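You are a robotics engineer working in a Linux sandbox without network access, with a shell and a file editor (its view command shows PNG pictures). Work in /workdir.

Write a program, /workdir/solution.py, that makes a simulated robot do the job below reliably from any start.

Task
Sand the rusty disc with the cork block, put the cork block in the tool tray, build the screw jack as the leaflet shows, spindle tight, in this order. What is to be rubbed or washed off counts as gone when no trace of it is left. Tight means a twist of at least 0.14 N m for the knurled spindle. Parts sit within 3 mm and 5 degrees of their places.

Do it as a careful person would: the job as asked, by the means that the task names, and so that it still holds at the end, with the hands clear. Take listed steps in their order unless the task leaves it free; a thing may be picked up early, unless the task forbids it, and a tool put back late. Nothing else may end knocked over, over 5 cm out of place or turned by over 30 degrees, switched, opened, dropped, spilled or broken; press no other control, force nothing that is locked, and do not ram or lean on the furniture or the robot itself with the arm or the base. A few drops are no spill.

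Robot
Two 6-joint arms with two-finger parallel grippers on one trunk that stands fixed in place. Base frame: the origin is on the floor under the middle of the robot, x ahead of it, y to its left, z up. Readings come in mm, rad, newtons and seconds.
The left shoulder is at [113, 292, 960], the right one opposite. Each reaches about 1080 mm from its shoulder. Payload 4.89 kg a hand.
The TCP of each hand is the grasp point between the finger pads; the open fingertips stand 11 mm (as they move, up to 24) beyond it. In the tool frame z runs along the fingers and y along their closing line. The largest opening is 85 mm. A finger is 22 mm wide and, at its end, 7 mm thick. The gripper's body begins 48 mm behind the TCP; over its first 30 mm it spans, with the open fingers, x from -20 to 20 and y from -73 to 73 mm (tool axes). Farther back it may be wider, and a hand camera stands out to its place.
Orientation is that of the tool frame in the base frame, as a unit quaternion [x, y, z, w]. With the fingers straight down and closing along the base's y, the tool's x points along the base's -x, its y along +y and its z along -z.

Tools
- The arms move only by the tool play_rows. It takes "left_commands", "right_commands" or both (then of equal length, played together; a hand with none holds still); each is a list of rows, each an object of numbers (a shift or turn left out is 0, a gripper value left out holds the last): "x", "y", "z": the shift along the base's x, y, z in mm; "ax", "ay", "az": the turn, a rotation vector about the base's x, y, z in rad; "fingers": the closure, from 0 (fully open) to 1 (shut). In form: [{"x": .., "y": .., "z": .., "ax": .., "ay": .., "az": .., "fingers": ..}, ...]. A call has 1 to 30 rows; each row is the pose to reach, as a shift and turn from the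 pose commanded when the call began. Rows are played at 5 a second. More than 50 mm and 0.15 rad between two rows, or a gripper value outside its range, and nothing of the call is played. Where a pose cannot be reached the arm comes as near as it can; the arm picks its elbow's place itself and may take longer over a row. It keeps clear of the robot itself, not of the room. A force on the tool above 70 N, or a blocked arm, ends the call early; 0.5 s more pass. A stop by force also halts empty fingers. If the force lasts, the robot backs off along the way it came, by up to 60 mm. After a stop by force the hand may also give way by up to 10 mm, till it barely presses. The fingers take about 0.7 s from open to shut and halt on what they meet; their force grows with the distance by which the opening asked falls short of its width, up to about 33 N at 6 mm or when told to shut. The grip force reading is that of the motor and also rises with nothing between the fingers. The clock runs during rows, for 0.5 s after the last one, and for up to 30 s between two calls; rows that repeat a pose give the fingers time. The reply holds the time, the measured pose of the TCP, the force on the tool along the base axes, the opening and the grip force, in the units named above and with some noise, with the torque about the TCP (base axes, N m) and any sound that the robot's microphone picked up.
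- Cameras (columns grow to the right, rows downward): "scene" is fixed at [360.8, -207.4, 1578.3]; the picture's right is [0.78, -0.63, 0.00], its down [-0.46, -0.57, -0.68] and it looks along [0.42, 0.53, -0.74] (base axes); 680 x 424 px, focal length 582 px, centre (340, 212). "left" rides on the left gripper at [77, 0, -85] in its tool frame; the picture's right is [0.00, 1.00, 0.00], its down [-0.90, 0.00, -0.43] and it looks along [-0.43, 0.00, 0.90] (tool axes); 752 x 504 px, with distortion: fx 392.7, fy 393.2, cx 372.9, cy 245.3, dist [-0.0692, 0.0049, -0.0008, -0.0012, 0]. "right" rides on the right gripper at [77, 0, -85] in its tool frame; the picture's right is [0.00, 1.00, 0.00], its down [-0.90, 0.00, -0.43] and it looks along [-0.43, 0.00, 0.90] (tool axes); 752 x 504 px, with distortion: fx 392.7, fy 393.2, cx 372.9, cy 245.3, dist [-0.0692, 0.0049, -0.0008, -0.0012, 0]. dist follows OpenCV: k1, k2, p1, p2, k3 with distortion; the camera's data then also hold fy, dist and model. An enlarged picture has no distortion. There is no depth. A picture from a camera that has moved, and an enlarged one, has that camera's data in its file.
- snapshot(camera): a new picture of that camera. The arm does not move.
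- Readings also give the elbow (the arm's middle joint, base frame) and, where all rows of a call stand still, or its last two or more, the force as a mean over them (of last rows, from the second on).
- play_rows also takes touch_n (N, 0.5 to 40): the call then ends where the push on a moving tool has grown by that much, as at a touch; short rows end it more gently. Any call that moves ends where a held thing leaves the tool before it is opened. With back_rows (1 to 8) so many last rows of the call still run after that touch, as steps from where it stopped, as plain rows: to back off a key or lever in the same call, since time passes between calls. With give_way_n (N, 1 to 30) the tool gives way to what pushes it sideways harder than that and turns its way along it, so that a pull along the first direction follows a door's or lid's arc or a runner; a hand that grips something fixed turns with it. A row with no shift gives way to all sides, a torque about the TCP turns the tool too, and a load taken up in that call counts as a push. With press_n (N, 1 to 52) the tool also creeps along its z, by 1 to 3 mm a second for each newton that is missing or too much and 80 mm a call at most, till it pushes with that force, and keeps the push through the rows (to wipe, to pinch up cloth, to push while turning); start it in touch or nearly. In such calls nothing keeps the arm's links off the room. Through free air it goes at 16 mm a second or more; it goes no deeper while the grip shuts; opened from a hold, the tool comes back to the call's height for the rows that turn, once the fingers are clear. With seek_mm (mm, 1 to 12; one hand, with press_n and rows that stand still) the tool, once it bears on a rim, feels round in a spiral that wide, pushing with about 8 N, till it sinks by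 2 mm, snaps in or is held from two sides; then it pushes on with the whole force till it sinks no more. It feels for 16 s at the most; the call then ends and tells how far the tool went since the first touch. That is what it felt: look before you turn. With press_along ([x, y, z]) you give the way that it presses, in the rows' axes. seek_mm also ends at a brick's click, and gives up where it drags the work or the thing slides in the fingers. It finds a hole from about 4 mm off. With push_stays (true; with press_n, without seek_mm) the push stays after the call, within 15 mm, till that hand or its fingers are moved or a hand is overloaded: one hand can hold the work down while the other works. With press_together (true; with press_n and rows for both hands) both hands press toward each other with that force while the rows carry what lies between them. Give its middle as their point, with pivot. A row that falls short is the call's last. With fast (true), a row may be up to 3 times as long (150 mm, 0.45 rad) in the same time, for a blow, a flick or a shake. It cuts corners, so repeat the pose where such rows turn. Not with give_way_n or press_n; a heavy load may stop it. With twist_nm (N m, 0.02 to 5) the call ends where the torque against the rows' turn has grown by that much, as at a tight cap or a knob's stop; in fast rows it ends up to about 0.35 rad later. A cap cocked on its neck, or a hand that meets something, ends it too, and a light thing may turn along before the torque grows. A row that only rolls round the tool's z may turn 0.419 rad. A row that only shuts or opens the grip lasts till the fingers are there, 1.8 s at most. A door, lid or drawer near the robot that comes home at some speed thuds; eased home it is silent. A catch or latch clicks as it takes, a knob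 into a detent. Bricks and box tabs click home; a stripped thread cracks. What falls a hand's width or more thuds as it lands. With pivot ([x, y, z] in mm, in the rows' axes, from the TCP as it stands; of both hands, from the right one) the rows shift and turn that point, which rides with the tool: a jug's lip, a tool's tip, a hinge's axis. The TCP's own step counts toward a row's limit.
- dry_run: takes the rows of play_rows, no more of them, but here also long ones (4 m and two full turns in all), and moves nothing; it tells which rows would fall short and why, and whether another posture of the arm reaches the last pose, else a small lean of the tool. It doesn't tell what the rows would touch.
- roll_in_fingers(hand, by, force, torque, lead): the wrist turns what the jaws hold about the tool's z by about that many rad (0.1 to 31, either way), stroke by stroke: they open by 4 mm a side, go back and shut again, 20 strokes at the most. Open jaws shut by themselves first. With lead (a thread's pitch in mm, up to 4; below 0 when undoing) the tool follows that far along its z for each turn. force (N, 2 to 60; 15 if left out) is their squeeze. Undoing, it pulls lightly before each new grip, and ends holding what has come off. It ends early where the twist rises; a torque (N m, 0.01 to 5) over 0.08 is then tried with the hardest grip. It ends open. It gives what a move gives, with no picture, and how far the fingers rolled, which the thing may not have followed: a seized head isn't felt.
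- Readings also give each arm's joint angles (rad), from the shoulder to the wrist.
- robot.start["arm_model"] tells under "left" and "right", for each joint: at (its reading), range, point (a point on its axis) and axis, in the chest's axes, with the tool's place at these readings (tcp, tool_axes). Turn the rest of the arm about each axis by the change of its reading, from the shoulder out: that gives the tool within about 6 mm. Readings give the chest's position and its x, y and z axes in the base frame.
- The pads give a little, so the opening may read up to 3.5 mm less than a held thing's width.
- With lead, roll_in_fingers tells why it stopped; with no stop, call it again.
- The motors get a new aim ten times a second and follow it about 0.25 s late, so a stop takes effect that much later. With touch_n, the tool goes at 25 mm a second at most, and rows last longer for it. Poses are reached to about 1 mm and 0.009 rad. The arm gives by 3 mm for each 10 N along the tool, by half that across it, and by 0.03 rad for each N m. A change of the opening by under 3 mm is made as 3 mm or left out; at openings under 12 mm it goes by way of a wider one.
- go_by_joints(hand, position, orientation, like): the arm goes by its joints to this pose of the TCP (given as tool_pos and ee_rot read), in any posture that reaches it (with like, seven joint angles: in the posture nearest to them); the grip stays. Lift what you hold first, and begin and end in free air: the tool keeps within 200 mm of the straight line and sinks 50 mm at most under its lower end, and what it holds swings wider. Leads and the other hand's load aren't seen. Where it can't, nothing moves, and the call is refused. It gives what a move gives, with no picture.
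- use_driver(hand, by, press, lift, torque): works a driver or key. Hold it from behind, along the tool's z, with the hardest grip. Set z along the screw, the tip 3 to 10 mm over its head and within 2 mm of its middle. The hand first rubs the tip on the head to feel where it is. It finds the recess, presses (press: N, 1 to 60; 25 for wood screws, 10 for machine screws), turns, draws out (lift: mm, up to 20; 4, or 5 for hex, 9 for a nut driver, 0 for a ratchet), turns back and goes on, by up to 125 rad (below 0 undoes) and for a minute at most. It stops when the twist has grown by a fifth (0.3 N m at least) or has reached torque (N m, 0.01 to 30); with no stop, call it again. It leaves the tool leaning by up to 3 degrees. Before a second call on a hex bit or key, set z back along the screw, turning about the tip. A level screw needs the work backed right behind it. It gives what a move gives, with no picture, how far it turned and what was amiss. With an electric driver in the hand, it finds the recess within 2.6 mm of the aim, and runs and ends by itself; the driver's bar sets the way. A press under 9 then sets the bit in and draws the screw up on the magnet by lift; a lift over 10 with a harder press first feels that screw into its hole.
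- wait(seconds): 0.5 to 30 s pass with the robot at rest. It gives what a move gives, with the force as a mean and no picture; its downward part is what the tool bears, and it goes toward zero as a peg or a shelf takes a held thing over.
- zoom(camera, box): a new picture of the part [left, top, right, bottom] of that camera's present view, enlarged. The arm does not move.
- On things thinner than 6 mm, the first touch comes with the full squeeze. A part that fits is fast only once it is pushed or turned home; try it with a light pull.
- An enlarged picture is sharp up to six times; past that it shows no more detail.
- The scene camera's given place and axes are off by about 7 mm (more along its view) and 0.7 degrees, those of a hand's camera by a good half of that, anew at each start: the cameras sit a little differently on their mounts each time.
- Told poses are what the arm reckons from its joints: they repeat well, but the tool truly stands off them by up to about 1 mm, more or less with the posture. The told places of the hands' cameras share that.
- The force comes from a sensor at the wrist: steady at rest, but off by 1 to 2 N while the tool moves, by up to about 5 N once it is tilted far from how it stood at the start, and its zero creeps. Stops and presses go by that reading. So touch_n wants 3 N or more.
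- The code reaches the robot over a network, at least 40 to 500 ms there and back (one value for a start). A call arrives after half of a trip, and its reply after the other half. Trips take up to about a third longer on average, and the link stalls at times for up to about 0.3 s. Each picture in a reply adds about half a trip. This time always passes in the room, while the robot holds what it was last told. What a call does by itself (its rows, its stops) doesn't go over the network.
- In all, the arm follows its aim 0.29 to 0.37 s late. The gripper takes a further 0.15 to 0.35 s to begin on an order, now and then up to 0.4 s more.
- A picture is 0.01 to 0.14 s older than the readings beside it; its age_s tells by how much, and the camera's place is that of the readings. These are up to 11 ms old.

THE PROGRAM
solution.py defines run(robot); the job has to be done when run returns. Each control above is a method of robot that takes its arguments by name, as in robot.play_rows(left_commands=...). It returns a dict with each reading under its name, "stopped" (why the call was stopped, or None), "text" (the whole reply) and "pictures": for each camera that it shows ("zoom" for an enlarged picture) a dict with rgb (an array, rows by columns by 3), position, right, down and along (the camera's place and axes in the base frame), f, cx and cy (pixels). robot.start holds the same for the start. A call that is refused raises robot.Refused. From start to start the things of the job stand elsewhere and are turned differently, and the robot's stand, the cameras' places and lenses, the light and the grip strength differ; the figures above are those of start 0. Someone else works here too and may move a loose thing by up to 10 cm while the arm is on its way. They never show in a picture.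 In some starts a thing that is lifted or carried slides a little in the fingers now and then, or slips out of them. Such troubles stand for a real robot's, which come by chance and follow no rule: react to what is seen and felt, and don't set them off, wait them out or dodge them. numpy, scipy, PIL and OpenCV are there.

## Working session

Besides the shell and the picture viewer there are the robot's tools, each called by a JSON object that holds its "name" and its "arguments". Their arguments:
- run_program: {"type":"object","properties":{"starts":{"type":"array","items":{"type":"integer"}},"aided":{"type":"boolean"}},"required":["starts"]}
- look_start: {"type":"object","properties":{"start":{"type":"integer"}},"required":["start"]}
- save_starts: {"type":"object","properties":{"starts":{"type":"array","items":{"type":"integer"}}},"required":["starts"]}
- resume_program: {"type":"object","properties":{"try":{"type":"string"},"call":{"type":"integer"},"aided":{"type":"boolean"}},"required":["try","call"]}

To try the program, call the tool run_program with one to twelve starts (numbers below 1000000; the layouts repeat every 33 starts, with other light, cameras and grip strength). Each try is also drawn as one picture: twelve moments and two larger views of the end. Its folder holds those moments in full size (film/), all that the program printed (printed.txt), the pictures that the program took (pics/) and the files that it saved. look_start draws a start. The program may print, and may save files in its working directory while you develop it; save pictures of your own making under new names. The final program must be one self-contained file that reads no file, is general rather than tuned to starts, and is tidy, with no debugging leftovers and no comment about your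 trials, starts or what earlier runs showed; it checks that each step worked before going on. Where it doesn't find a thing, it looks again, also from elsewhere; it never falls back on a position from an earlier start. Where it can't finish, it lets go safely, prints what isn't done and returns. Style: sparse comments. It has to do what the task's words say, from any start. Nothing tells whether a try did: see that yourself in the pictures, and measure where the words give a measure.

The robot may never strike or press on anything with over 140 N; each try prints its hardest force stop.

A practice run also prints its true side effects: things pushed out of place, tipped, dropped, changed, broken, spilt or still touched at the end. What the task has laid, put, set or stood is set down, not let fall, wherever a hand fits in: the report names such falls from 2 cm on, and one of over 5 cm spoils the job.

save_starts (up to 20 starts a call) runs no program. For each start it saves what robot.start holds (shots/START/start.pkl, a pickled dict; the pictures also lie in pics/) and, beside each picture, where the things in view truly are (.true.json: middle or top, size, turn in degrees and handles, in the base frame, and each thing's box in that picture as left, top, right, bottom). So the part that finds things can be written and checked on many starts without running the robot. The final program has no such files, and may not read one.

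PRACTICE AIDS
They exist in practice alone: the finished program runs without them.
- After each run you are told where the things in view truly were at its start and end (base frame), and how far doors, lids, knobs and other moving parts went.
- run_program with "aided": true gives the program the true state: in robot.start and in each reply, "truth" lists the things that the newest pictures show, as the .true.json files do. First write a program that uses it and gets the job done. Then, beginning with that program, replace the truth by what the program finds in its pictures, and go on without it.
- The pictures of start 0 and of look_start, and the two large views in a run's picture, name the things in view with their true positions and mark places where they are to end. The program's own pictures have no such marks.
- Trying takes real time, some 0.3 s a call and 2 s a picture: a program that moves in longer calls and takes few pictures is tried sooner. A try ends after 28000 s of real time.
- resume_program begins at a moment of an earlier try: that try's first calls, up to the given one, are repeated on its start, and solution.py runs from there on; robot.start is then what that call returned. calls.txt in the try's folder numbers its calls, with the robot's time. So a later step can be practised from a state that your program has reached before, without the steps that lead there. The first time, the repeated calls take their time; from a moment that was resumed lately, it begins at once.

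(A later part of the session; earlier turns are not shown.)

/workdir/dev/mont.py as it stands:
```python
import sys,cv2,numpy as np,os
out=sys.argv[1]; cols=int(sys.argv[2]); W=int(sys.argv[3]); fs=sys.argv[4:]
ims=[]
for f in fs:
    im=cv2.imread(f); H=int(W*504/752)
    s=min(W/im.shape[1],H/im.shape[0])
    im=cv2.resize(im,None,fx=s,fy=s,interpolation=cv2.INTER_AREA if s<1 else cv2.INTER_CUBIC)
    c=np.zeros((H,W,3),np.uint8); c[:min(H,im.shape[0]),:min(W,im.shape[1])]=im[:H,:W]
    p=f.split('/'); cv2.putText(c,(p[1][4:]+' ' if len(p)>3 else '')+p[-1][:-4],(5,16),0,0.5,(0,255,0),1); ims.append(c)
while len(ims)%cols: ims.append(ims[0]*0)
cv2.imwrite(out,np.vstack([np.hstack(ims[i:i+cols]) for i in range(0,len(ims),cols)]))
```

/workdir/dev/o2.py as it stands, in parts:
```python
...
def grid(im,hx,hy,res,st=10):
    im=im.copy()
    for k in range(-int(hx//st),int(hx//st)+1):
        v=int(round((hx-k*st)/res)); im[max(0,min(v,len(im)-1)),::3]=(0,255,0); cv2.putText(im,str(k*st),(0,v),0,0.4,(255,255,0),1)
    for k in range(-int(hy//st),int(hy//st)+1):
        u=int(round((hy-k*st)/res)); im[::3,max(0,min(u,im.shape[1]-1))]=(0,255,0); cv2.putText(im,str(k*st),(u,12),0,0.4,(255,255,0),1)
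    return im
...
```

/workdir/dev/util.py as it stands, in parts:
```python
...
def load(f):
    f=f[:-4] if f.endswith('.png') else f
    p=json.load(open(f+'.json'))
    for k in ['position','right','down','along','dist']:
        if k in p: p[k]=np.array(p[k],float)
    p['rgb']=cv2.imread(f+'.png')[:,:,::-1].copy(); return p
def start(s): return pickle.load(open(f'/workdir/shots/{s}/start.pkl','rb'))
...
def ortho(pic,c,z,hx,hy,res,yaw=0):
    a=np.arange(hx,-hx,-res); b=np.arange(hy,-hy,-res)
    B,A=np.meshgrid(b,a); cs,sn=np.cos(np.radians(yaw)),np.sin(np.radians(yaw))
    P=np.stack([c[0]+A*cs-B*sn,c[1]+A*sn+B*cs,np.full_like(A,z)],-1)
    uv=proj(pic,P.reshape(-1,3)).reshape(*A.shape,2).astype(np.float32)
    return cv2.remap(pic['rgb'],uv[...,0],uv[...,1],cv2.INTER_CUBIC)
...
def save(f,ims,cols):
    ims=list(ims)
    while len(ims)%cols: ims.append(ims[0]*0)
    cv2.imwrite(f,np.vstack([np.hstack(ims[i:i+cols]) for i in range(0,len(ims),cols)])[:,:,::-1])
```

View /workdir/dev/m.png

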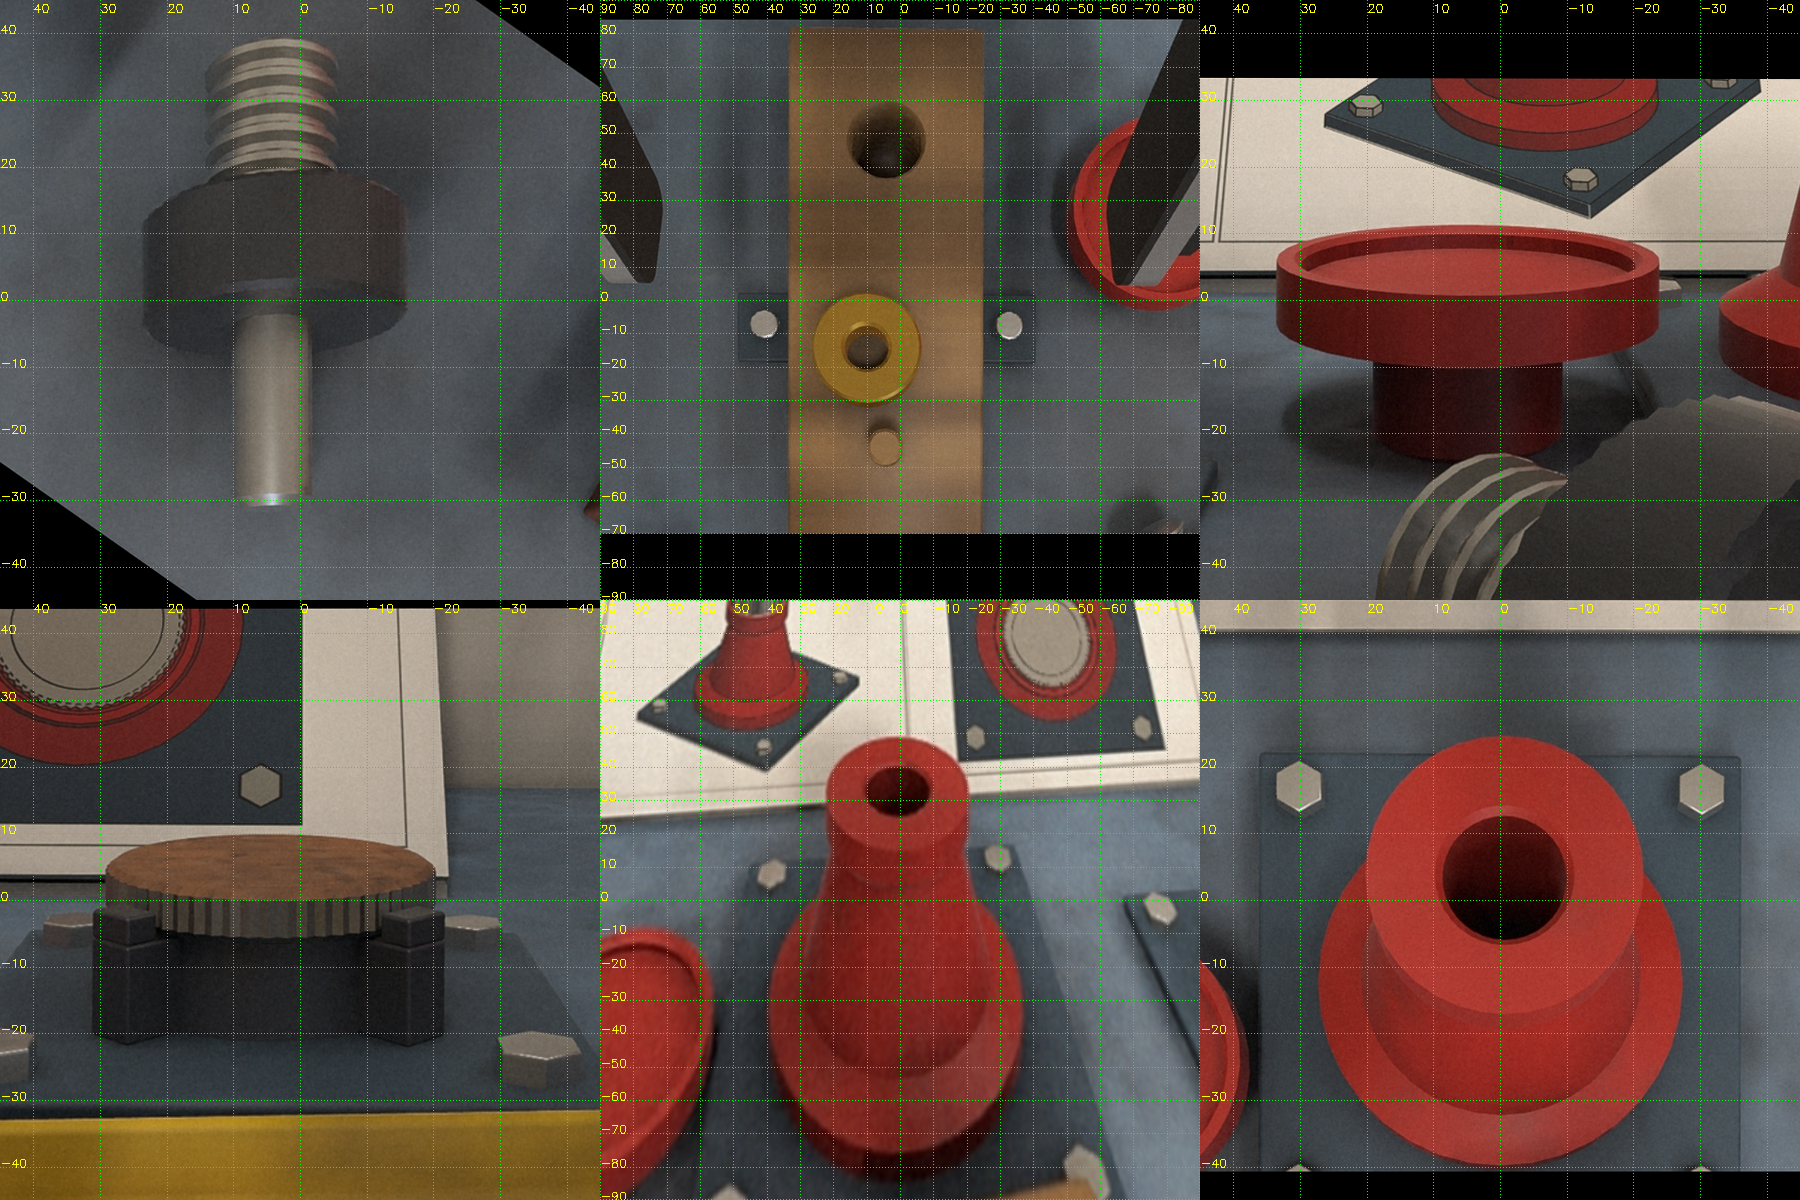

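```bash
cd /workdir; cat > dev/kin.py <<'E'
import numpy as np
import cv2
from scipy.spatial.transform import Rotation

UP = np.array([0.0, 0.0, 1.0])
DOWN = np.diag([-1.0, 1.0, -1.0])


def unit(v):
    return v / np.linalg.norm(v, axis=-1, keepdims=True)


def turn(vector):
    return Rotation.from_rotvec(np.array(vector, float)).as_matrix()


def turn_z(angle):
    return turn(UP * angle)


def turn_between(a, b):
    return Rotation.from_matrix(b @ a.T).as_rotvec()


def heading(v):
    return np.arctan2(v[1], v[0])


def level(angle):
    return np.array([np.cos(angle), np.sin(angle), 0.0])


def wrap(angle):
    return (angle + np.pi) % (2 * np.pi) - np.pi


class Kinematics:
    """Closed-form kinematics of one arm, for the posture in which it starts."""

    def __init__(self, model, chest):
        points = np.array(model["point"])[[0, 1, 3, 4, 5, 6]] + chest
        across = np.array(model["axis"][1])
        self.base = points[0]
        self.offset = (points[4] - points[0]) @ across
        self.side = np.sign(self.offset)
        flat = points - np.outer(points @ across, across)
        _, self.upper, self.fore, _, _ = np.linalg.norm(np.diff(flat, axis=0), axis=1)
        wrist_axis = np.array(model["axis"][5])
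        self.wrist = abs((points[5] - points[4]) @ wrist_axis)
        self.tool = np.linalg.norm(np.cross(model["tcp"] + chest - points[4], wrist_axis))
        self.limits = np.array(model["range"])[[0, 1, 3, 4, 5, 6]]

    def joints(self, position, axes, spare=0.0):
        """Joint angles for a tool pose, or None where it is out of reach."""
        along = axes[:, 2]
        centre = position - self.tool * along - self.base
        radius = np.hypot(*centre[:2])
        if radius < 250:
            return None
        swing = heading(centre) - np.arcsin(self.offset / radius)
        ahead, across = level(swing), level(swing + np.pi / 2)
        link = unit(np.cross(along, across))
        out, up = (centre - self.wrist * link) @ ahead, (centre - self.wrist * link)[2]
        bend = (out ** 2 + up ** 2 - self.upper ** 2 - self.fore ** 2) / (2 * self.upper * self.fore)
        if abs(bend) > 1:
            return None
        elbow = np.arccos(bend)
        shoulder = np.arctan2(out, up) - np.arctan2(self.fore * np.sin(elbow), self.upper + self.fore * bend)
        pitch = shoulder + elbow + wrap(np.pi / 2 - np.arctan2(link @ ahead, link[2]))
        roll = np.arctan2(link @ axes[:, 1], -link @ axes[:, 0])
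        q = np.array([self.side * swing, shoulder, elbow, pitch,
                      np.arccos(self.side * across @ along), self.side * roll])
        inside = (q >= self.limits[:, 0] + spare) & (q <= self.limits[:, 1] - spare)
        return q if inside.all() else None

    def chain(self, q):
        """Elbow, forearm end, the two wrist centres, and the tool's position and axes."""
        swing = self.side * q[0]
        ahead, across = level(swing), level(swing + np.pi / 2)
        upper, fore, link = (np.sin(a) * ahead + np.cos(a) * UP
                             for a in (q[1], q[1] + q[2], q[1] + q[2] - q[3] + np.pi / 2))
        elbow = self.base + self.upper * upper
        forearm_end = elbow + self.fore * fore
        first = forearm_end + self.offset * across
        second = first + self.wrist * link
        along = self.side * np.cos(q[4]) * across + np.sin(q[4]) * np.cross(across, link)
        x = turn(along * self.side * q[5]) @ -link
        return (elbow, forearm_end, first, second, second + self.tool * along,
                np.column_stack([x, np.cross(along, x), along]))

    def pose(self, q):
        return self.chain(q)[4:]
E
cat > dev/t1.py <<'E'
from util import *
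from kin import *
for s in [0,8,17]:
    st=start(s)
    for h in ['left','right']:
        k=Kinematics(st['arm_model'][h],np.array(st['chest position']))
        p=np.array(st[h+'_tool_pos']); R=Rotation.from_quat(st[h+'_ee_rot']).as_matrix()
        q=k.joints(p,R); print(np.round(q,3),st[h+'_joint angles'],np.round(k.pose(q)[0]-p,3),np.abs(k.pose(q)[1]-R).max())
print(k.__dict__)
k=Kinematics(st['arm_model']['left'],np.array(st['chest position']))
print(k.joints(np.array([739.8,330.1,930.2]),Rotation.from_quat([0,.966,0,.26]).as_matrix()),[-0.079, 0.41, 0.0, 1.887, 2.822, 1.531, -0.068])
for s in range(8):
    st=start(s)
    for h in ['left','right']:
        p=st['pictures'][h]; R=Rotation.from_quat(st[h+'_ee_rot']).as_matrix()
        print(s,h,np.round(R.T@(p['position']-st[h+'_tool_pos']),1),np.round(R.T@p['along'],3),np.round(R.T@p['right'],3),p['f'],p['cx'],p['cy'],p['dist'][:2])
E
python3 dev/t1.py
```

```text
[-0.393  0.024  1.618  1.642  1.571 -0.393] [-0.393, 0.024, 0.0, 1.618, 1.642, 1.571, -0.393] [0. 0. 0.] 8.000097277885949e-17
[0.245 0.368 1.402 1.77  1.571 0.245] [0.244, 0.368, 0.0, 1.403, 1.772, 1.571, 0.244] [0. 0. 0.] 1.4409282571003016e-16
[0.4   0.255 1.439 1.694 1.571 0.402] [0.4, 0.255, 0.0, 1.438, 1.693, 1.571, 0.401] [-0. -0.  0.] 2.220446049250313e-16
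[-0.363  0.067  1.766  1.833  1.571 -0.363] [-0.363, 0.068, 0.0, 1.766, 1.834, 1.571, -0.363] [0. 0. 0.] 4.440892098500626e-16
[0.68  0.347 1.373 1.72  1.571 0.68 ] [0.681, 0.347, 0.0, 1.374, 1.721, 1.571, 0.681] [-0. -0.  0.] 8.611650126833254e-17
[-0.657 -0.271  2.147  1.875  1.569 -0.657] [-0.658, -0.271, 0.0, 2.147, 1.876, 1.571, -0.658] [0. 0. 0.] 2.520770051028798e-16
{'base': array([  59.9, -420. ,  960. ]), 'offset': np.float64(134.02202000000003), 'side': np.float64(1.0), 'upper': np.float64(424.9684458819249), 'fore': np.float64(391.9162532430109), 'wrist': np.float64(100.06849), 'tool': np.float64(242.076166959386), 'limits': array([[-2.96706,  2.96706],
       [-1.65806,  1.95477],
       [ 0.03491,  2.86234],
       [-1.15192,  4.76475],
       [-2.96706,  2.96706],
       [-3.05433,  3.05433]])}
[-0.07964199  0.4107081   1.88570625  2.82087813  1.53085241 -0.06891921] [-0.079, 0.41, 0.0, 1.887, 2.822, 1.531, -0.068]
0 left [ 76.2  -0.4 -84.3] [-0.43  -0.002  0.903] [-0.002  1.     0.002] 392.7 372.9 245.3 [-0.0692  0.0049]
0 right [ 77.4  -0.2 -86. ] [-0.431 -0.002  0.902] [-0.002  1.     0.001] 392.7 372.9 245.3 [-0.0692  0.0049]
1 left [ 76.1  -0.2 -84.2] [-0.43  -0.     0.903] [0.002 1.    0.001] 392.7 372.9 245.3 [-0.0692  0.0049]
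1 right [ 77.7  -0.2 -85.5] [-0.431 -0.     0.903] [0.001 1.    0.001] 392.7 372.9 245.3 [-0.0692  0.0049]
2 left [ 76.3  -0.2 -84.8] [-0.431  0.     0.902] [-0.001  1.    -0.001] 392.7 372.9 245.3 [-0.0692  0.0049]
2 right [ 77.6  -0.6 -85.7] [-0.432 -0.     0.902] [-0.  1. -0.] 392.7 372.9 245.3 [-0.0692  0.0049]
3 left [ 76.1  -0.3 -84.3] [-0.431 -0.001  0.902] [0.    1.    0.001] 392.7 372.9 245.3 [-0.0692  0.0049]
3 right [ 77.3  -0.  -85.7] [-0.432 -0.002  0.902] [-0.001  1.     0.001] 392.7 372.9 245.3 [-0.0692  0.0049]
4 left [ 76.3  -0.6 -84.7] [-0.431  0.001  0.902] [ 0.001  1.    -0.001] 392.7 372.9 245.3 [-0.0692  0.0049]
4 right [ 77.5  -0.4 -85.9] [-0.431 -0.     0.902] [-0.001  1.    -0.   ] 392.7 372.9 245.3 [-0.0692  0.0049]
5 left [ 76.1  -0.3 -84.5] [-0.429 -0.     0.903] [-0.002  1.    -0.   ] 392.7 372.9 245.3 [-0.0692  0.0049]
5 right [ 77.4  -0.4 -85.6] [-0.428  0.001  0.904] [-0.001  1.    -0.001] 392.7 372.9 245.3 [-0.0692  0.0049]
6 left [ 76.3  -0.6 -84.5] [-0.431  0.001  0.902] [ 0.     1.    -0.001] 392.7 372.9 245.3 [-0.0692  0.0049]
6 right [ 77.3  -0.4 -85.8] [-0.43   0.     0.903] [-0.001  1.    -0.001] 392.7 372.9 245.3 [-0.0692  0.0049]
7 left [ 76.3  -0.3 -84.9] [-0.43   0.002  0.903] [ 0.002  1.    -0.001] 392.7 372.9 245.3 [-0.0692  0.0049]
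7 right [ 77.6  -0.4 -85.6] [-0.43   0.002  0.903] [ 0.001  1.    -0.002] 392.7 372.9 245.3 [-0.0692  0.0049]
```

```bash
cd /workdir; cat > dev/arm0.py <<'E'

def tool_axes(yaw, lean=0.0, toward=0.0):
    """Fingers down with the camera behind them as seen along yaw, then tipped so that they point toward a heading."""
    return turn(-lean * level(toward + np.pi / 2)) @ turn_z(yaw) @ DOWN


class Arm:
    def __init__(self, robot, hand):
        self.robot, self.hand = robot, hand
        self.kinematics = Kinematics(robot.start["arm_model"][hand], np.array(robot.start["chest position"]))
        self.note(robot.start)

    def note(self, reply):
        self.reply = reply
        self.position = np.array(reply[self.hand + "_tool_pos"])
        self.axes = Rotation.from_quat(reply[self.hand + "_ee_rot"]).as_matrix()
        self.gap = reply[self.hand + "_finger_gap"]
        self.force = np.array(reply[self.hand + "_contact_force"])
        self.torque = np.array(reply[self.hand + "_ft_torque"])
        self.q = np.array(reply[self.hand + "_joint angles"])[[0, 1, 3, 4, 5, 6]]
        return reply

    def play(self, poses, fingers=None, **options):
        rows = []
        for position, axes in poses:
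            values = [*(position - self.position), *turn_between(self.axes, axes)]
            rows.append(dict(zip(("x", "y", "z", "ax", "ay", "az"), map(float, values))))
            if fingers is not None:
                rows[-1]["fingers"] = float(fingers)
        return self.note(self.robot.play_rows(**{self.hand + "_commands": rows}, **options))

    def line(self, position, axes=None, step=40, hold=0, **options):
        position=np.array(position,float)
        axes = self.axes if axes is None else axes
        shift, rotation = position - self.position, turn_between(self.axes, axes)
        n = int(min(30-hold,max(np.linalg.norm(shift) / step, np.linalg.norm(rotation) / 0.12) + 1))
        parts = np.r_[np.arange(1, n + 1) / n, np.ones(hold)]
        return self.play([(self.position + t * shift, turn(t * rotation) @ self.axes) for t in parts], **options)

    def swing(self, position, axes, hold=0, **o):
        goal = self.kinematics.joints(np.array(position,float), axes)
        assert goal is not None, position
        start = self.kinematics.joints(self.position, self.axes)
        n = 1
        while True:
            poses = [self.kinematics.pose(start + (goal - start) * t) for t in np.linspace(0, 1, n + 1)]
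            if all(np.linalg.norm(b[0] - a[0]) < 44 and np.linalg.norm(turn_between(a[1], b[1])) < 0.13
                   for a, b in zip(poses, poses[1:])):
                break
            n += 1
        poses = poses[1:] + poses[-1:] * hold
        for i in range(0, len(poses), 22):
            r = self.play(poses[i:i + 22], **o)
        return r

    def grip(self, gap, rows=1):
        return self.play([(self.position, self.axes)] * rows, fingers=np.clip(1 - gap / 85, 0, 1))

    def snap(self):
        return self.robot.snapshot(camera=self.hand)["pictures"][self.hand]

    def show(self, tag=''):
        r=self.reply
        print(tag, 't', r['t'], np.round(self.position, 1), 'z', np.round(self.axes[:, 2], 3), 'gap', self.gap, 'grip', r[self.hand+'_grip_force'], 'F', self.force, 'T', self.torque, r['stopped'] or '',
              [l for l in r['text'].split('\n') if not l.startswith(('t:', 'left', 'right', 'chest'))])


def proj(pic,P):
    d=np.atleast_2d(np.array(P,float))-pic['position']
    x=d@pic['right']/(d@pic['along']); y=d@pic['down']/(d@pic['along'])
    if 'dist' in pic:
        k1,k2,p1,p2,k3=pic['dist']; r2=x*x+y*y; g=1+k1*r2+k2*r2*r2+k3*r2**3
        x,y=x*g+2*p1*x*y+p2*(r2+2*x*x), y*g+p1*(r2+2*y*y)+2*p2*x*y
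    return np.stack([pic['f']*x+pic['cx'],pic.get('fy',pic['f'])*y+pic['cy']],-1)
def zoom_at(robot,cam,pic,P,half):
    u,v=proj(pic,P)[0]; r=half*pic['f']/((np.array(P)-pic['position'])@pic['along'])
    H,W=pic['rgb'].shape[:2]
    o=robot.zoom(camera=cam,box=[float(max(0,u-r*1.5)),float(max(0,v-r)),float(min(W,u+r*1.5)),float(min(H,v+r))])
    return o['pictures']['zoom']
def truth(o): return {t['name']:t for t in o['truth'] if 'centre' in t}
D=np.radians
E
cat > dev/e1.py <<'E'
def run(robot):
    T=truth(robot.start); d=T['rusty disc']; yaw=D(d['yaw'])
    B=np.array(d['centre'])+turn_z(yaw)@[10,140,0]; B[2]=740
    hand='left' if B[1]>0 else 'right'
    A=Arm(robot,hand); O=Arm(robot,'right' if hand=='left' else 'left')
    O.swing(O.kinematics.base+[400,-60*O.kinematics.side,170],tool_axes(0))
    W=lambda x,y,z:B+turn_z(yaw)@[x,y,z]
    def look(p,R):
        A.swing(p,R,hold=1); return A.snap()
    look(W(-130,0,380),tool_axes(yaw,-0.25,yaw))
    look(W(-90,140,250),tool_axes(yaw,-0.25,yaw))
    look(W(-90,-150,250),tool_axes(yaw,-0.25,yaw))
    for y,lean,h in [(0,-0.2,150),(1.5,0,150),(2.6,0.3,150),(-1.5,0,150),(0,0.5,130)]:
        R=tool_axes(yaw+y,lean,yaw)
        cam=R@[77,0,-85]; al=R@[-0.3,0,0.95]
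        p=W(0,-40,40)-al*(h+55)-cam
        if A.kinematics.joints(p,R) is None: print('no',y); continue
        print(np.round(p-B))
        pic=look(p,R)
        if yaw==0 and d['centre'][0]==805 and d['centre'][1]==175:
            zoom_at(robot,hand,pic,W(0,0,40),65)
            zoom_at(robot,hand,pic,W(-10,-140,20),60)
E
cat dev/kin.py dev/arm0.py dev/e1.py > solution.py
```

```text
(no output)
```

{"name": "run_program", "arguments": {"starts": [2,0,8], "aided": true}}

```text
start 2: the program ran to its end; ended at 35 s after 28 calls; force stops 0; side effects: none; picture: runs/006_start2/film.png
truly, at the start (base frame, mm): cork block middle [720.0, 290.0, 756.0], turned -175.0 degrees; rusty disc middle [805.0, 175.0, 763.0], turned 0.0 degrees; tool tray top [687.0, 154.0, 744.0], turned 4.0 degrees; thrust ring middle [754.0, 485.0, 773.0], turned -97.0 degrees; jack saddle middle [800.0, 393.0, 754.0], turned -83.0 degrees; knurled spindle middle [672.0, 375.0, 760.0], turned 35.0 degrees; vice screw bar middle [430.0, 585.0, 846.0], turned to 0.0 degrees (shut 0.0, open 200.0); vice jaw middle [430.0, 660.0, 870.0], slid to 0.0 (shut 0.0, open 80.0); tool tray middle [687.0, 154.0, 747.0], turned 4.0 degrees
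truly, at the end (base frame, mm): cork block middle [720.0, 290.0, 756.0], turned -175.0 degrees; rusty disc middle [805.0, 175.0, 763.0], turned 0.0 degrees; tool tray top [687.0, 154.0, 744.0], turned 4.0 degrees; thrust ring middle [754.0, 485.0, 773.0], turned -97.0 degrees; jack saddle middle [800.0, 393.0, 754.0], turned -83.0 degrees; tool tray middle [687.0, 154.0, 747.0], turned 4.0 degrees; jack leaflet middle [999.0, 348.0, 873.0], turned -90.0 degrees; top tool cabinet drawer middle [769.0, -400.0, 872.0], slid to 0.0 (shut 0.0, open 375.0)
truly, parts that move: vice screw bar turns from 0 (shut) to 200 (open) degrees: 0 at the start, 0 to 0 on the way, 0 at the end; vice jaw slides from 0 (shut) to 80 (open) mm: 0 at the start, 0 to 0 on the way, 0 at the end; top tool cabinet drawer slides from 0 (shut) to 375 (open) mm: 0 at the start, 0 to 0 on the way, 0 at the end
[ 37. -40. 144.]
[  1. -25. 150.]
[-45. -32. 141.]
[  1. -55. 150.]
[-25. -40. 130.]

start 0: the program ran to its end; ended at 28 s after 16 calls; force stops 0; side effects: none; picture: runs/006_start0/film.png
truly, at the start (base frame, mm): cork block middle [764.0, 193.0, 756.0], turned -81.0 degrees; rusty disc middle [855.0, 125.0, 763.0], turned 0.0 degrees; tool tray top [859.0, 23.0, 744.0], turned -93.0 degrees; thrust ring middle [866.0, 426.0, 773.0], turned -113.0 degrees; jack saddle middle [744.0, 324.0, 754.0], turned -24.0 degrees; knurled spindle middle [847.0, 185.0, 760.0], turned -154.0 degrees; vice screw bar middle [480.0, 535.0, 846.0], turned to 0.0 degrees (shut 0.0, open 200.0); vice jaw middle [480.0, 610.0, 870.0], slid to 0.0 (shut 0.0, open 80.0); top tool cabinet drawer middle [819.0, -450.0, 872.0], slid to 0.0 (shut 0.0, open 375.0); tool tray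 middle [859.0, 23.0, 747.0], turned -93.0 degrees; second tool cabinet drawer middle [819.0, -450.0, 779.0], slid to 0.0 (shut 0.0, open 375.0)
truly, at the end (base frame, mm): cork block middle [764.0, 193.0, 756.0], turned -81.0 degrees; rusty disc middle [855.0, 125.0, 763.0], turned 0.0 degrees; tool tray top [859.0, 23.0, 744.0], turned -93.0 degrees; thrust ring middle [866.0, 426.0, 773.0], turned -113.0 degrees; jack saddle middle [744.0, 324.0, 754.0], turned -24.0 degrees; knurled spindle middle [847.0, 185.0, 760.0], turned -154.0 degrees; jack leaflet middle [1040.0, 200.0, 873.0], turned -91.0 degrees; tool tray middle [859.0, 23.0, 747.0], turned -93.0 degrees; top tool cabinet drawer middle [819.0, -450.0, 872.0], slid to 0.0 (shut 0.0, open 375.0)
truly, parts that move: vice screw bar turns from 0 (shut) to 200 (open) degrees: 0 at the start, 0 to 0 on the way, 0 at the end; vice jaw slides from 0 (shut) to 80 (open) mm: 0 at the start, 0 to 0 on the way, 0 at the end; top tool cabinet drawer slides from 0 (shut) to 375 (open) mm: 0 at the start, 0 to 0 on the way, 0 at the end; second tool cabinet drawer slides from 0 (shut) to 375 (open) mm: 0 at the start, 0 to 0 on the way, 0 at the end
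no 0
[  1. -25. 150.]
[-45. -32. 141.]
[  1. -55. 150.]
[-25. -40. 130.]

start 8: the program crashed; ended at 7 s after 3 calls; force stops 0; side effects: none; picture: runs/006_start8/film.png
truly, at the start (base frame, mm): cork block middle [729.0, -242.0, 756.0], turned -171.0 degrees; rusty disc middle [764.0, -374.0, 763.0], turned -45.0 degrees; tool tray top [612.0, -367.0, 744.0], turned -129.0 degrees; thrust ring middle [923.0, -102.0, 773.0], turned -135.0 degrees; jack saddle middle [992.0, -39.0, 754.0], turned -62.0 degrees; knurled spindle middle [957.0, -213.0, 760.0], turned 113.0 degrees; tool tray middle [612.0, -367.0, 747.0], turned -129.0 degrees; bottom left small parts cabinet drawer middle [576.0, -817.0, 1008.0], slid to 0.0 (shut 0.0, open 125.0); vice screw bar middle [788.0, 181.0, 846.0], turned to 0.0 degrees (shut 0.0, open 200.0); vice jaw middle [841.0, 233.0, 870.0], slid to 0.0 (shut 0.0, open 80.0); top tool cabinet drawer middle [332.0, -756.0, 872.0], slid to 0.0 (shut 0.0, open 375.0)
truly, at the end (base frame, mm): cork block middle [729.0, -242.0, 756.0], turned -171.0 degrees; rusty disc middle [764.0, -374.0, 763.0], turned -45.0 degrees; tool tray top [612.0, -367.0, 744.0], turned -129.0 degrees; thrust ring middle [923.0, -102.0, 773.0], turned -135.0 degrees; jack saddle middle [992.0, -39.0, 754.0], turned -62.0 degrees; knurled spindle middle [957.0, -213.0, 760.0], turned 113.0 degrees; jack leaflet middle [1009.0, -395.0, 873.0], turned -137.0 degrees; tool tray middle [612.0, -367.0, 747.0], turned -129.0 degrees
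truly, parts that move: bottom left small parts cabinet drawer slides from 0 (shut) to 125 (open) mm: 0 at the start, 0 to 0 on the way, 0 at the end; vice screw bar turns from 0 (shut) to 200 (open) degrees: 0 at the start, 0 to 0 on the way, 0 at the end; vice jaw slides from 0 (shut) to 80 (open) mm: 0 at the start, 0 to 0 on the way, 0 at the end; top tool cabinet drawer slides from 0 (shut) to 375 (open) mm: 0 at the start, 0 to 0 on the way, 0 at the end
Traceback (most recent call last):
  File "solution.py", line 184, in run
    look(W(-90,140,250),tool_axes(yaw,-0.25,yaw))
    ~~~~^^^^^^^^^^^^^^^^^^^^^^^^^^^^^^^^^^^^^^^^^
  File "solution.py", line 182, in look
    A.swing(p,R,hold=1); return A.snap()
    ~~~~~~~^^^^^^^^^^^^
  File "solution.py", line 134, in swing
    assert goal is not None, position
           ^^^^^^^^^^^^^^^^
AssertionError: [ 905.42135624 -119.44155877  990.        ]
```

```bash
cd /workdir; cat > dev/cal1.py <<'E'
from util import *
from kin import *
import glob,time
from scipy.optimize import least_squares
def feats(p):
    g=cv2.cvtColor(p['rgb'],cv2.COLOR_RGB2GRAY)
    m=np.full(g.shape,255,np.uint8); m[300:,:260]=0; m[300:,500:]=0
    k,d=cv2.SIFT_create(2500,contrastThreshold=0.015).detectAndCompute(g,m)
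    uv=np.array([a.pt for a in k])
    K=np.array([[p['f'],0,p['cx']],[0,p['fy'],p['cy']],[0,0,1]])
    xy=cv2.undistortPointsIter(uv[:,None],K,p['dist'],None,None,(3,20,1e-6))[:,0]
    return unit(np.c_[xy,np.ones(len(xy))]),d
def frame(p): return np.column_stack([p['right'],p['down'],p['along']])
def calib(pics):
    F=[feats(p) for p in pics]; M=[]
    for i in range(len(pics)):
        for j in range(i):
            ms=cv2.BFMatcher().knnMatch(F[i][1],F[j][1],k=2)
            g=[(a.queryIdx,a.trainIdx) for a,b in ms if a.distance<0.75*b.distance]
            M+=[(i,j,*F[i][0][a],*F[j][0][b]) for a,b in g]
    M=np.array(M); I,J=M[:,0].astype(int),M[:,1].astype(int)
    Rs=np.array([frame(p) for p in pics]); Ps=np.array([p['position'] for p in pics])
    def res(x,sel,full=False):
        R=Rs@turn(x[3:]/500); P=Ps+Rs@x[:3]
        a=np.einsum('nij,nj->ni',R[I[sel]],M[sel,2:5]); b=np.einsum('nij,nj->ni',R[J[sel]],M[sel,5:8])
        t=P[J[sel]]-P[I[sel]]; n=np.cross(a,b); s=np.linalg.norm(n,axis=1)+1e-9
        da=np.einsum('ij,ij->i',np.cross(t,b),n)/s**2; db=np.einsum('ij,ij->i',np.cross(t,a),n)/s**2
        e=np.einsum('ij,ij->i',t,n)/s/np.hypot(da,db)*393
        return (e,da,db,s,P[I[sel]]+a*da[:,None]) if full else e
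    x=np.zeros(6); al=np.ones(len(M),bool)
    for thr in [25,8,3,1.5]:
        e,da,db,s,X=res(x,al,True)
        sel=(abs(e)<thr)&(da>100)&(db>100)&(da<1500)&(s>0.08)
        r=least_squares(lambda x:res(x,sel),x,loss='cauchy',f_scale=thr/4); x=r.x
    C=np.linalg.inv(r.jac.T@r.jac)*np.mean(r.fun**2)
    print(len(M),sel.sum(),np.round(x,2),'rms',np.sqrt(np.mean(r.fun**2)).round(2),'sd',np.sqrt(np.diag(C)).round(2))
    Z=X[sel][:,2]; print('table',np.median(Z[abs(Z-740)<4]), (abs(Z-740)<4).sum())
    H=np.zeros((len(pics),)*2,int); np.add.at(H,(I[sel],J[sel]),1); print(H[1:,:-1].tolist())
    return x
def fix(p,x):
    R=frame(p); q=dict(p); q['position']=p['position']+R@x[:3]; R=R@turn(x[3:]/500)
    q['right'],q['down'],q['along']=R.T; return q
if __name__=='__main__':
  for d in ['runs/006_start2','runs/006_start0']:
    fs=sorted(glob.glob(d+'/pics/*left.png'))
    pics=[load(f) for f in fs]; t=time.time()
    x=calib(pics); print(time.time()-t)
    calib(pics[1:4]+pics[-4:-2])
E
python3 dev/cal1.py;  python3 dev/mont.py dev/m.png 3 560 runs/006_start2/pics/*left.png
```

```text
2352 902 [-1.74  0.29 -3.92  0.42 -6.26 -1.89] rms 0.43 sd [0.15 0.14 0.32 0.2  0.24 0.23]
table 740.9669571417202 57
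[[55, 0, 0, 0, 0, 0, 0, 0], [64, 104, 0, 0, 0, 0, 0, 0], [22, 89, 112, 0, 0, 0, 0, 0], [0, 17, 9, 14, 0, 0, 0, 0], [0, 7, 2, 7, 35, 0, 0, 0], [4, 20, 13, 7, 53, 42, 0, 0], [2, 6, 11, 2, 41, 13, 28, 0], [8, 50, 9, 6, 17, 8, 14, 11]]
0.969581127166748
835 404 [-1.9   0.52 -3.8   0.69 -6.05 -2.28] rms 0.39 sd [0.3  0.29 1.12 0.33 0.41 0.28]
table 739.7385960689112 15
[[104, 0, 0, 0], [89, 112, 0, 0], [9, 2, 7, 0], [20, 13, 7, 41]]
1218 744 [ 1.47  0.21 -0.73 -0.66 -3.56  0.61] rms 0.4 sd [0.11 0.13 0.23 0.19 0.2  0.19]
table 740.7901255756299 16
[[55, 0, 0, 0, 0, 0, 0], [46, 96, 0, 0, 0, 0, 0], [35, 90, 98, 0, 0, 0, 0], [0, 14, 1, 12, 0, 0, 0], [6, 16, 12, 5, 32, 0, 0], [0, 19, 7, 8, 41, 28, 0], [4, 31, 8, 18, 26, 9, 27]]
0.5576417446136475
550 376 [ 1.98  0.19  0.41 -0.43 -3.95  0.7 ] rms 0.36 sd [0.29 0.25 1.09 0.32 0.43 0.27]
table 742.3105217553318 4
[[96, 0, 0, 0], [90, 98, 0, 0], [14, 1, 12, 0], [16, 12, 5, 32]]
```

View /workdir/dev/m.png

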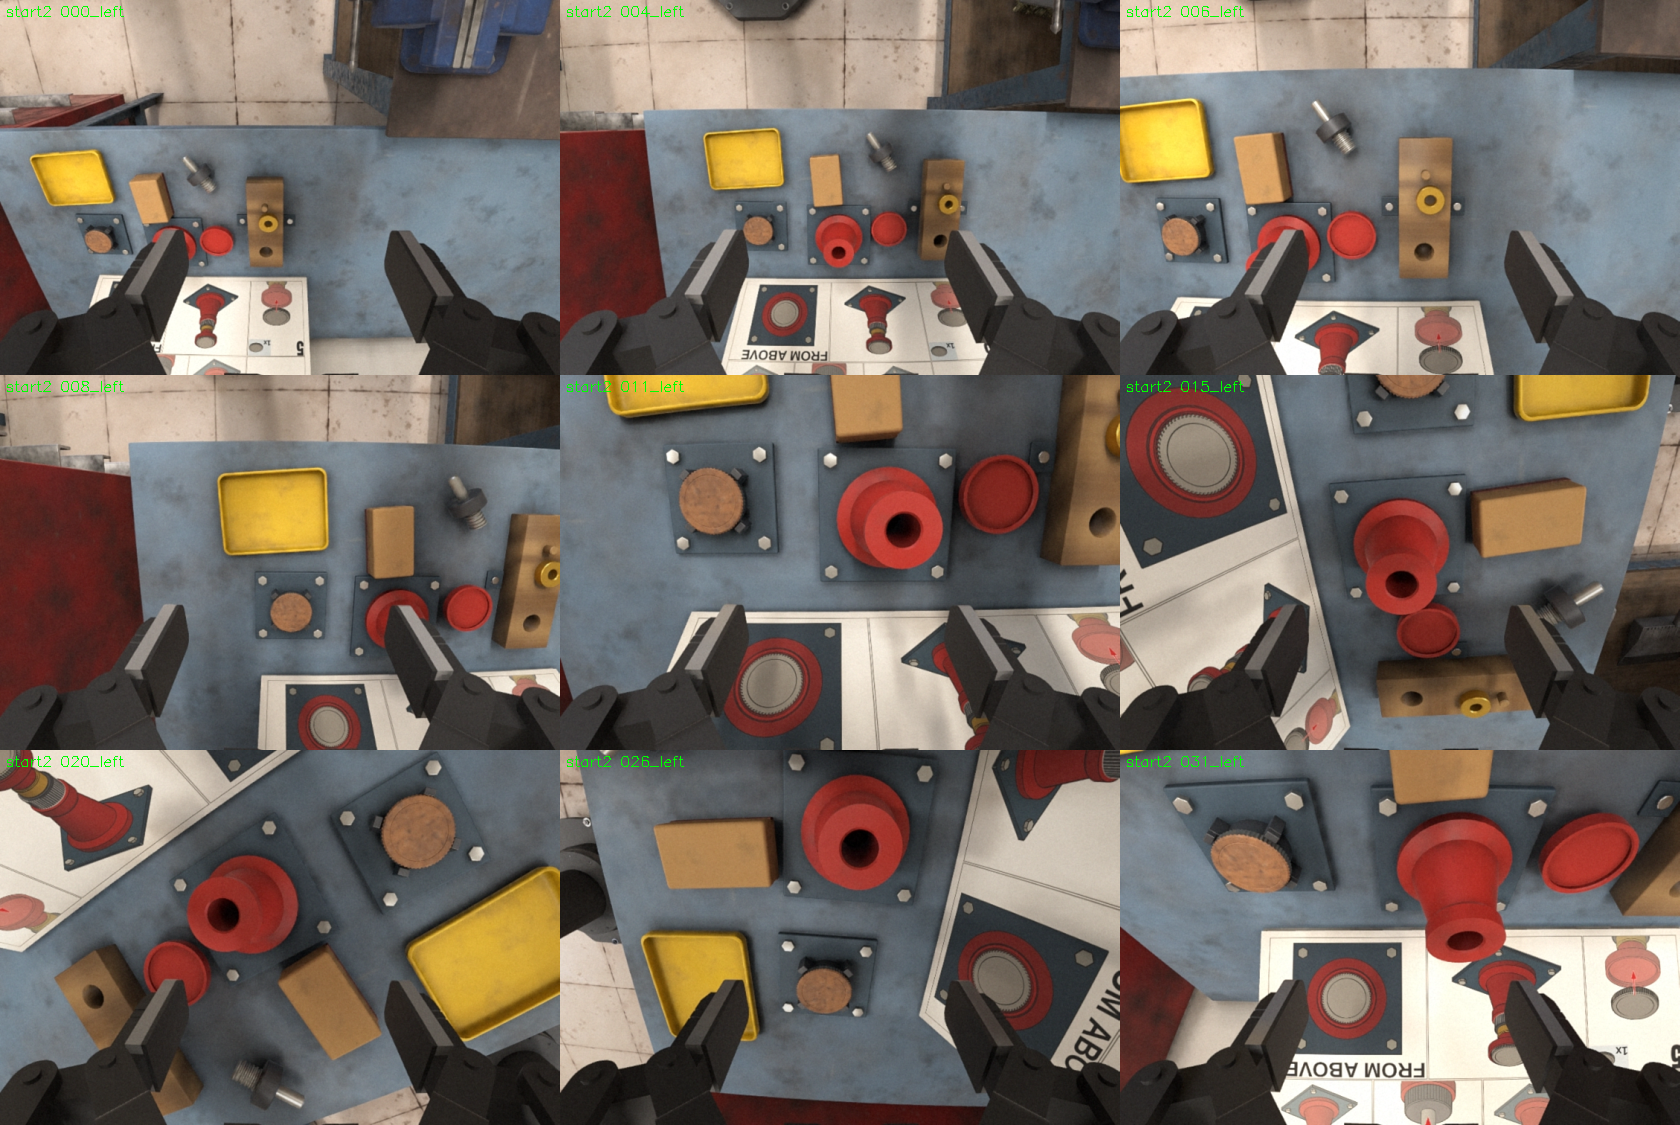

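```bash
cd /workdir; cat > dev/o3.py <<'E'
from util import *
from cal1 import fix
from o2 import grid
import glob
x=np.array([-1.74,0.29,-3.92,0.42,-6.26,-1.89])
L=lambda f:fix(load(f),x)
D='runs/006_start2/pics/'; zs=sorted(glob.glob(D+'*zoom.png')); print(zs)
def side(pic,c,zc,h,res,st=10):
    d=np.array(c)-pic['position'][:2]; d/=np.linalg.norm(d); r=np.array([-d[1],d[0]])
    a=np.arange(h,-h,-res); B,A=np.meshgrid(a,a)
    P=np.stack([c[0]+B*r[0],c[1]+B*r[1],zc+A],-1)
    uv=proj(pic,P.reshape(-1,3)).reshape(*A.shape,2).astype(np.float32)
    return grid(cv2.remap(pic['rgb'],uv[...,0],uv[...,1],cv2.INTER_CUBIC),h,h,res,st)
# sweep for the body's top
Z=[L(f) for f in zs[0::2]]
best=[]
for z in np.arange(806,822,0.5):
    o=[cv2.cvtColor(ortho(p,[815,315],z,22,22,0.2),cv2.COLOR_RGB2GRAY).astype(float) for p in Z]
    c=[]
    for a in o:
        m=cv2.GaussianBlur(a,(0,0),1)<0.62*np.percentile(a,75); n,l,s,ce=cv2.connectedComponentsWithStats(m.astype(np.uint8)); k=l[110,110]; c.append(ce[k])
    best.append((np.std(c,0).sum()*0.2,z,815+22-np.mean(c,0)[1]*0.2,315+22-np.mean(c,0)[0]*0.2))
print(min(best))
if __name__=='__main__':
  E='runs/005_start2/pics/'
  ims=[grid(ortho(L(E+'032_zoom'),[815,315],815,30,30,0.1),30,30,0.1,5),
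   grid(ortho(L(D+'011_left'),[815,315],747,60,60,0.2),60,60,0.2),
   grid(ortho(L(zs[1]),[805,175],767,60,60,0.2),60,60,0.2),
   side(L(zs[-2]),[815,315],790,60,0.2),
   side(L(E+'026_zoom'),[805,175],760,45,0.15),
   grid(ortho(L(E+'036_zoom'),[770,480],768,90,90,0.3),90,90,0.3)]
  save('dev/m.png',[i[:600,:600] for i in ims],3)
E
python3 dev/o3.py
```

```text
['runs/006_start2/pics/012_zoom.png', 'runs/006_start2/pics/013_zoom.png', 'runs/006_start2/pics/016_zoom.png', 'runs/006_start2/pics/017_zoom.png', 'runs/006_start2/pics/021_zoom.png', 'runs/006_start2/pics/022_zoom.png', 'runs/006_start2/pics/027_zoom.png', 'runs/006_start2/pics/028_zoom.png', 'runs/006_start2/pics/032_zoom.png', 'runs/006_start2/pics/033_zoom.png']
(np.float64(0.4241391399848203), np.float64(815.0), np.float64(819.8795634934909), np.float64(310.111438280686))
```

View /workdir/dev/m.png

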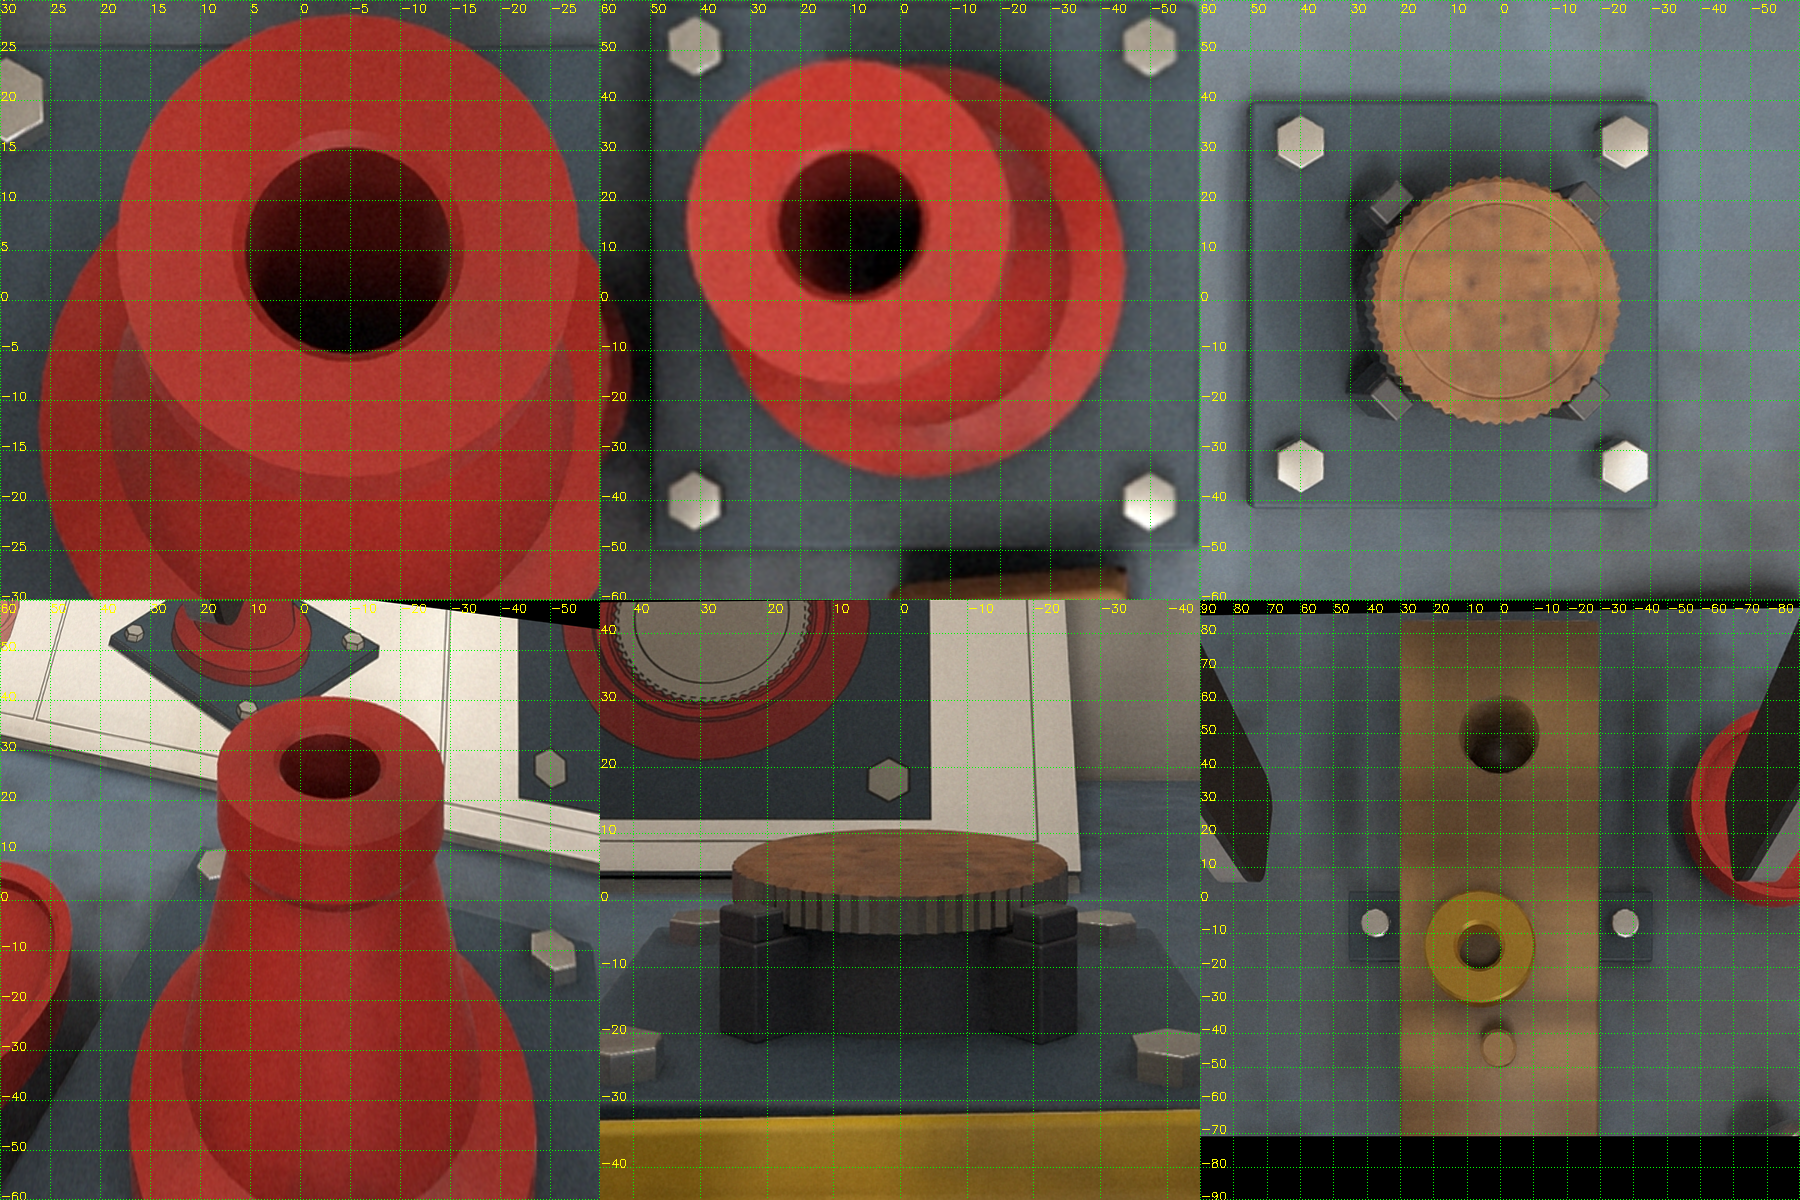

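```bash
cd /workdir; cat > dev/e2.py <<'E'
def run(robot):
    T=truth(robot.start); d=T['rusty disc']; yaw=D(d['yaw']); C=np.array(d['centre'])
    A=Arm(robot,'left'); O=Arm(robot,'right')
    O.swing(O.kinematics.base+[400,-60*O.kinematics.side,170],tool_axes(0))
    b=T['cork block']; by=D((b['yaw']+90)%180-90); p=np.array(b['centre'])
    A.swing(p+[0,0,100],tool_axes(by)); A.grip(66); A.show()
    A.line([*p[:2],772],touch_n=8); A.show()
    A.grip(0); A.show('grip')
    A.line([*p[:2],850]); A.show('lift'); A.snap()
    R=tool_axes(0)
    for k in range(5):
        A.swing([*C[:2],830],R); A.line([*C[:2],804],R)
        A.line([*C[:2],790],R,step=2,touch_n=4); A.show('touch')
        p0=A.position.copy()
        path=[(p0+[15*np.sin(i*np.pi/3),5*np.cos(i*np.pi/6),0],R) for i in range(1,30)]+[(p0,R)]
        A.play(path,press_n=10); A.show('rub')
        A.line([*C[:2],830],R); 
        A.line(C+[-20,0,110],tool_axes(0),hold=1); pic=A.snap()
        A.line(C+[60,0,110],tool_axes(0),hold=1); pic=A.snap(); zoom_at(robot,'left',pic,C,35)
E
cat dev/kin.py dev/arm0.py dev/e2.py > solution.py
```

```text
(no output)
```

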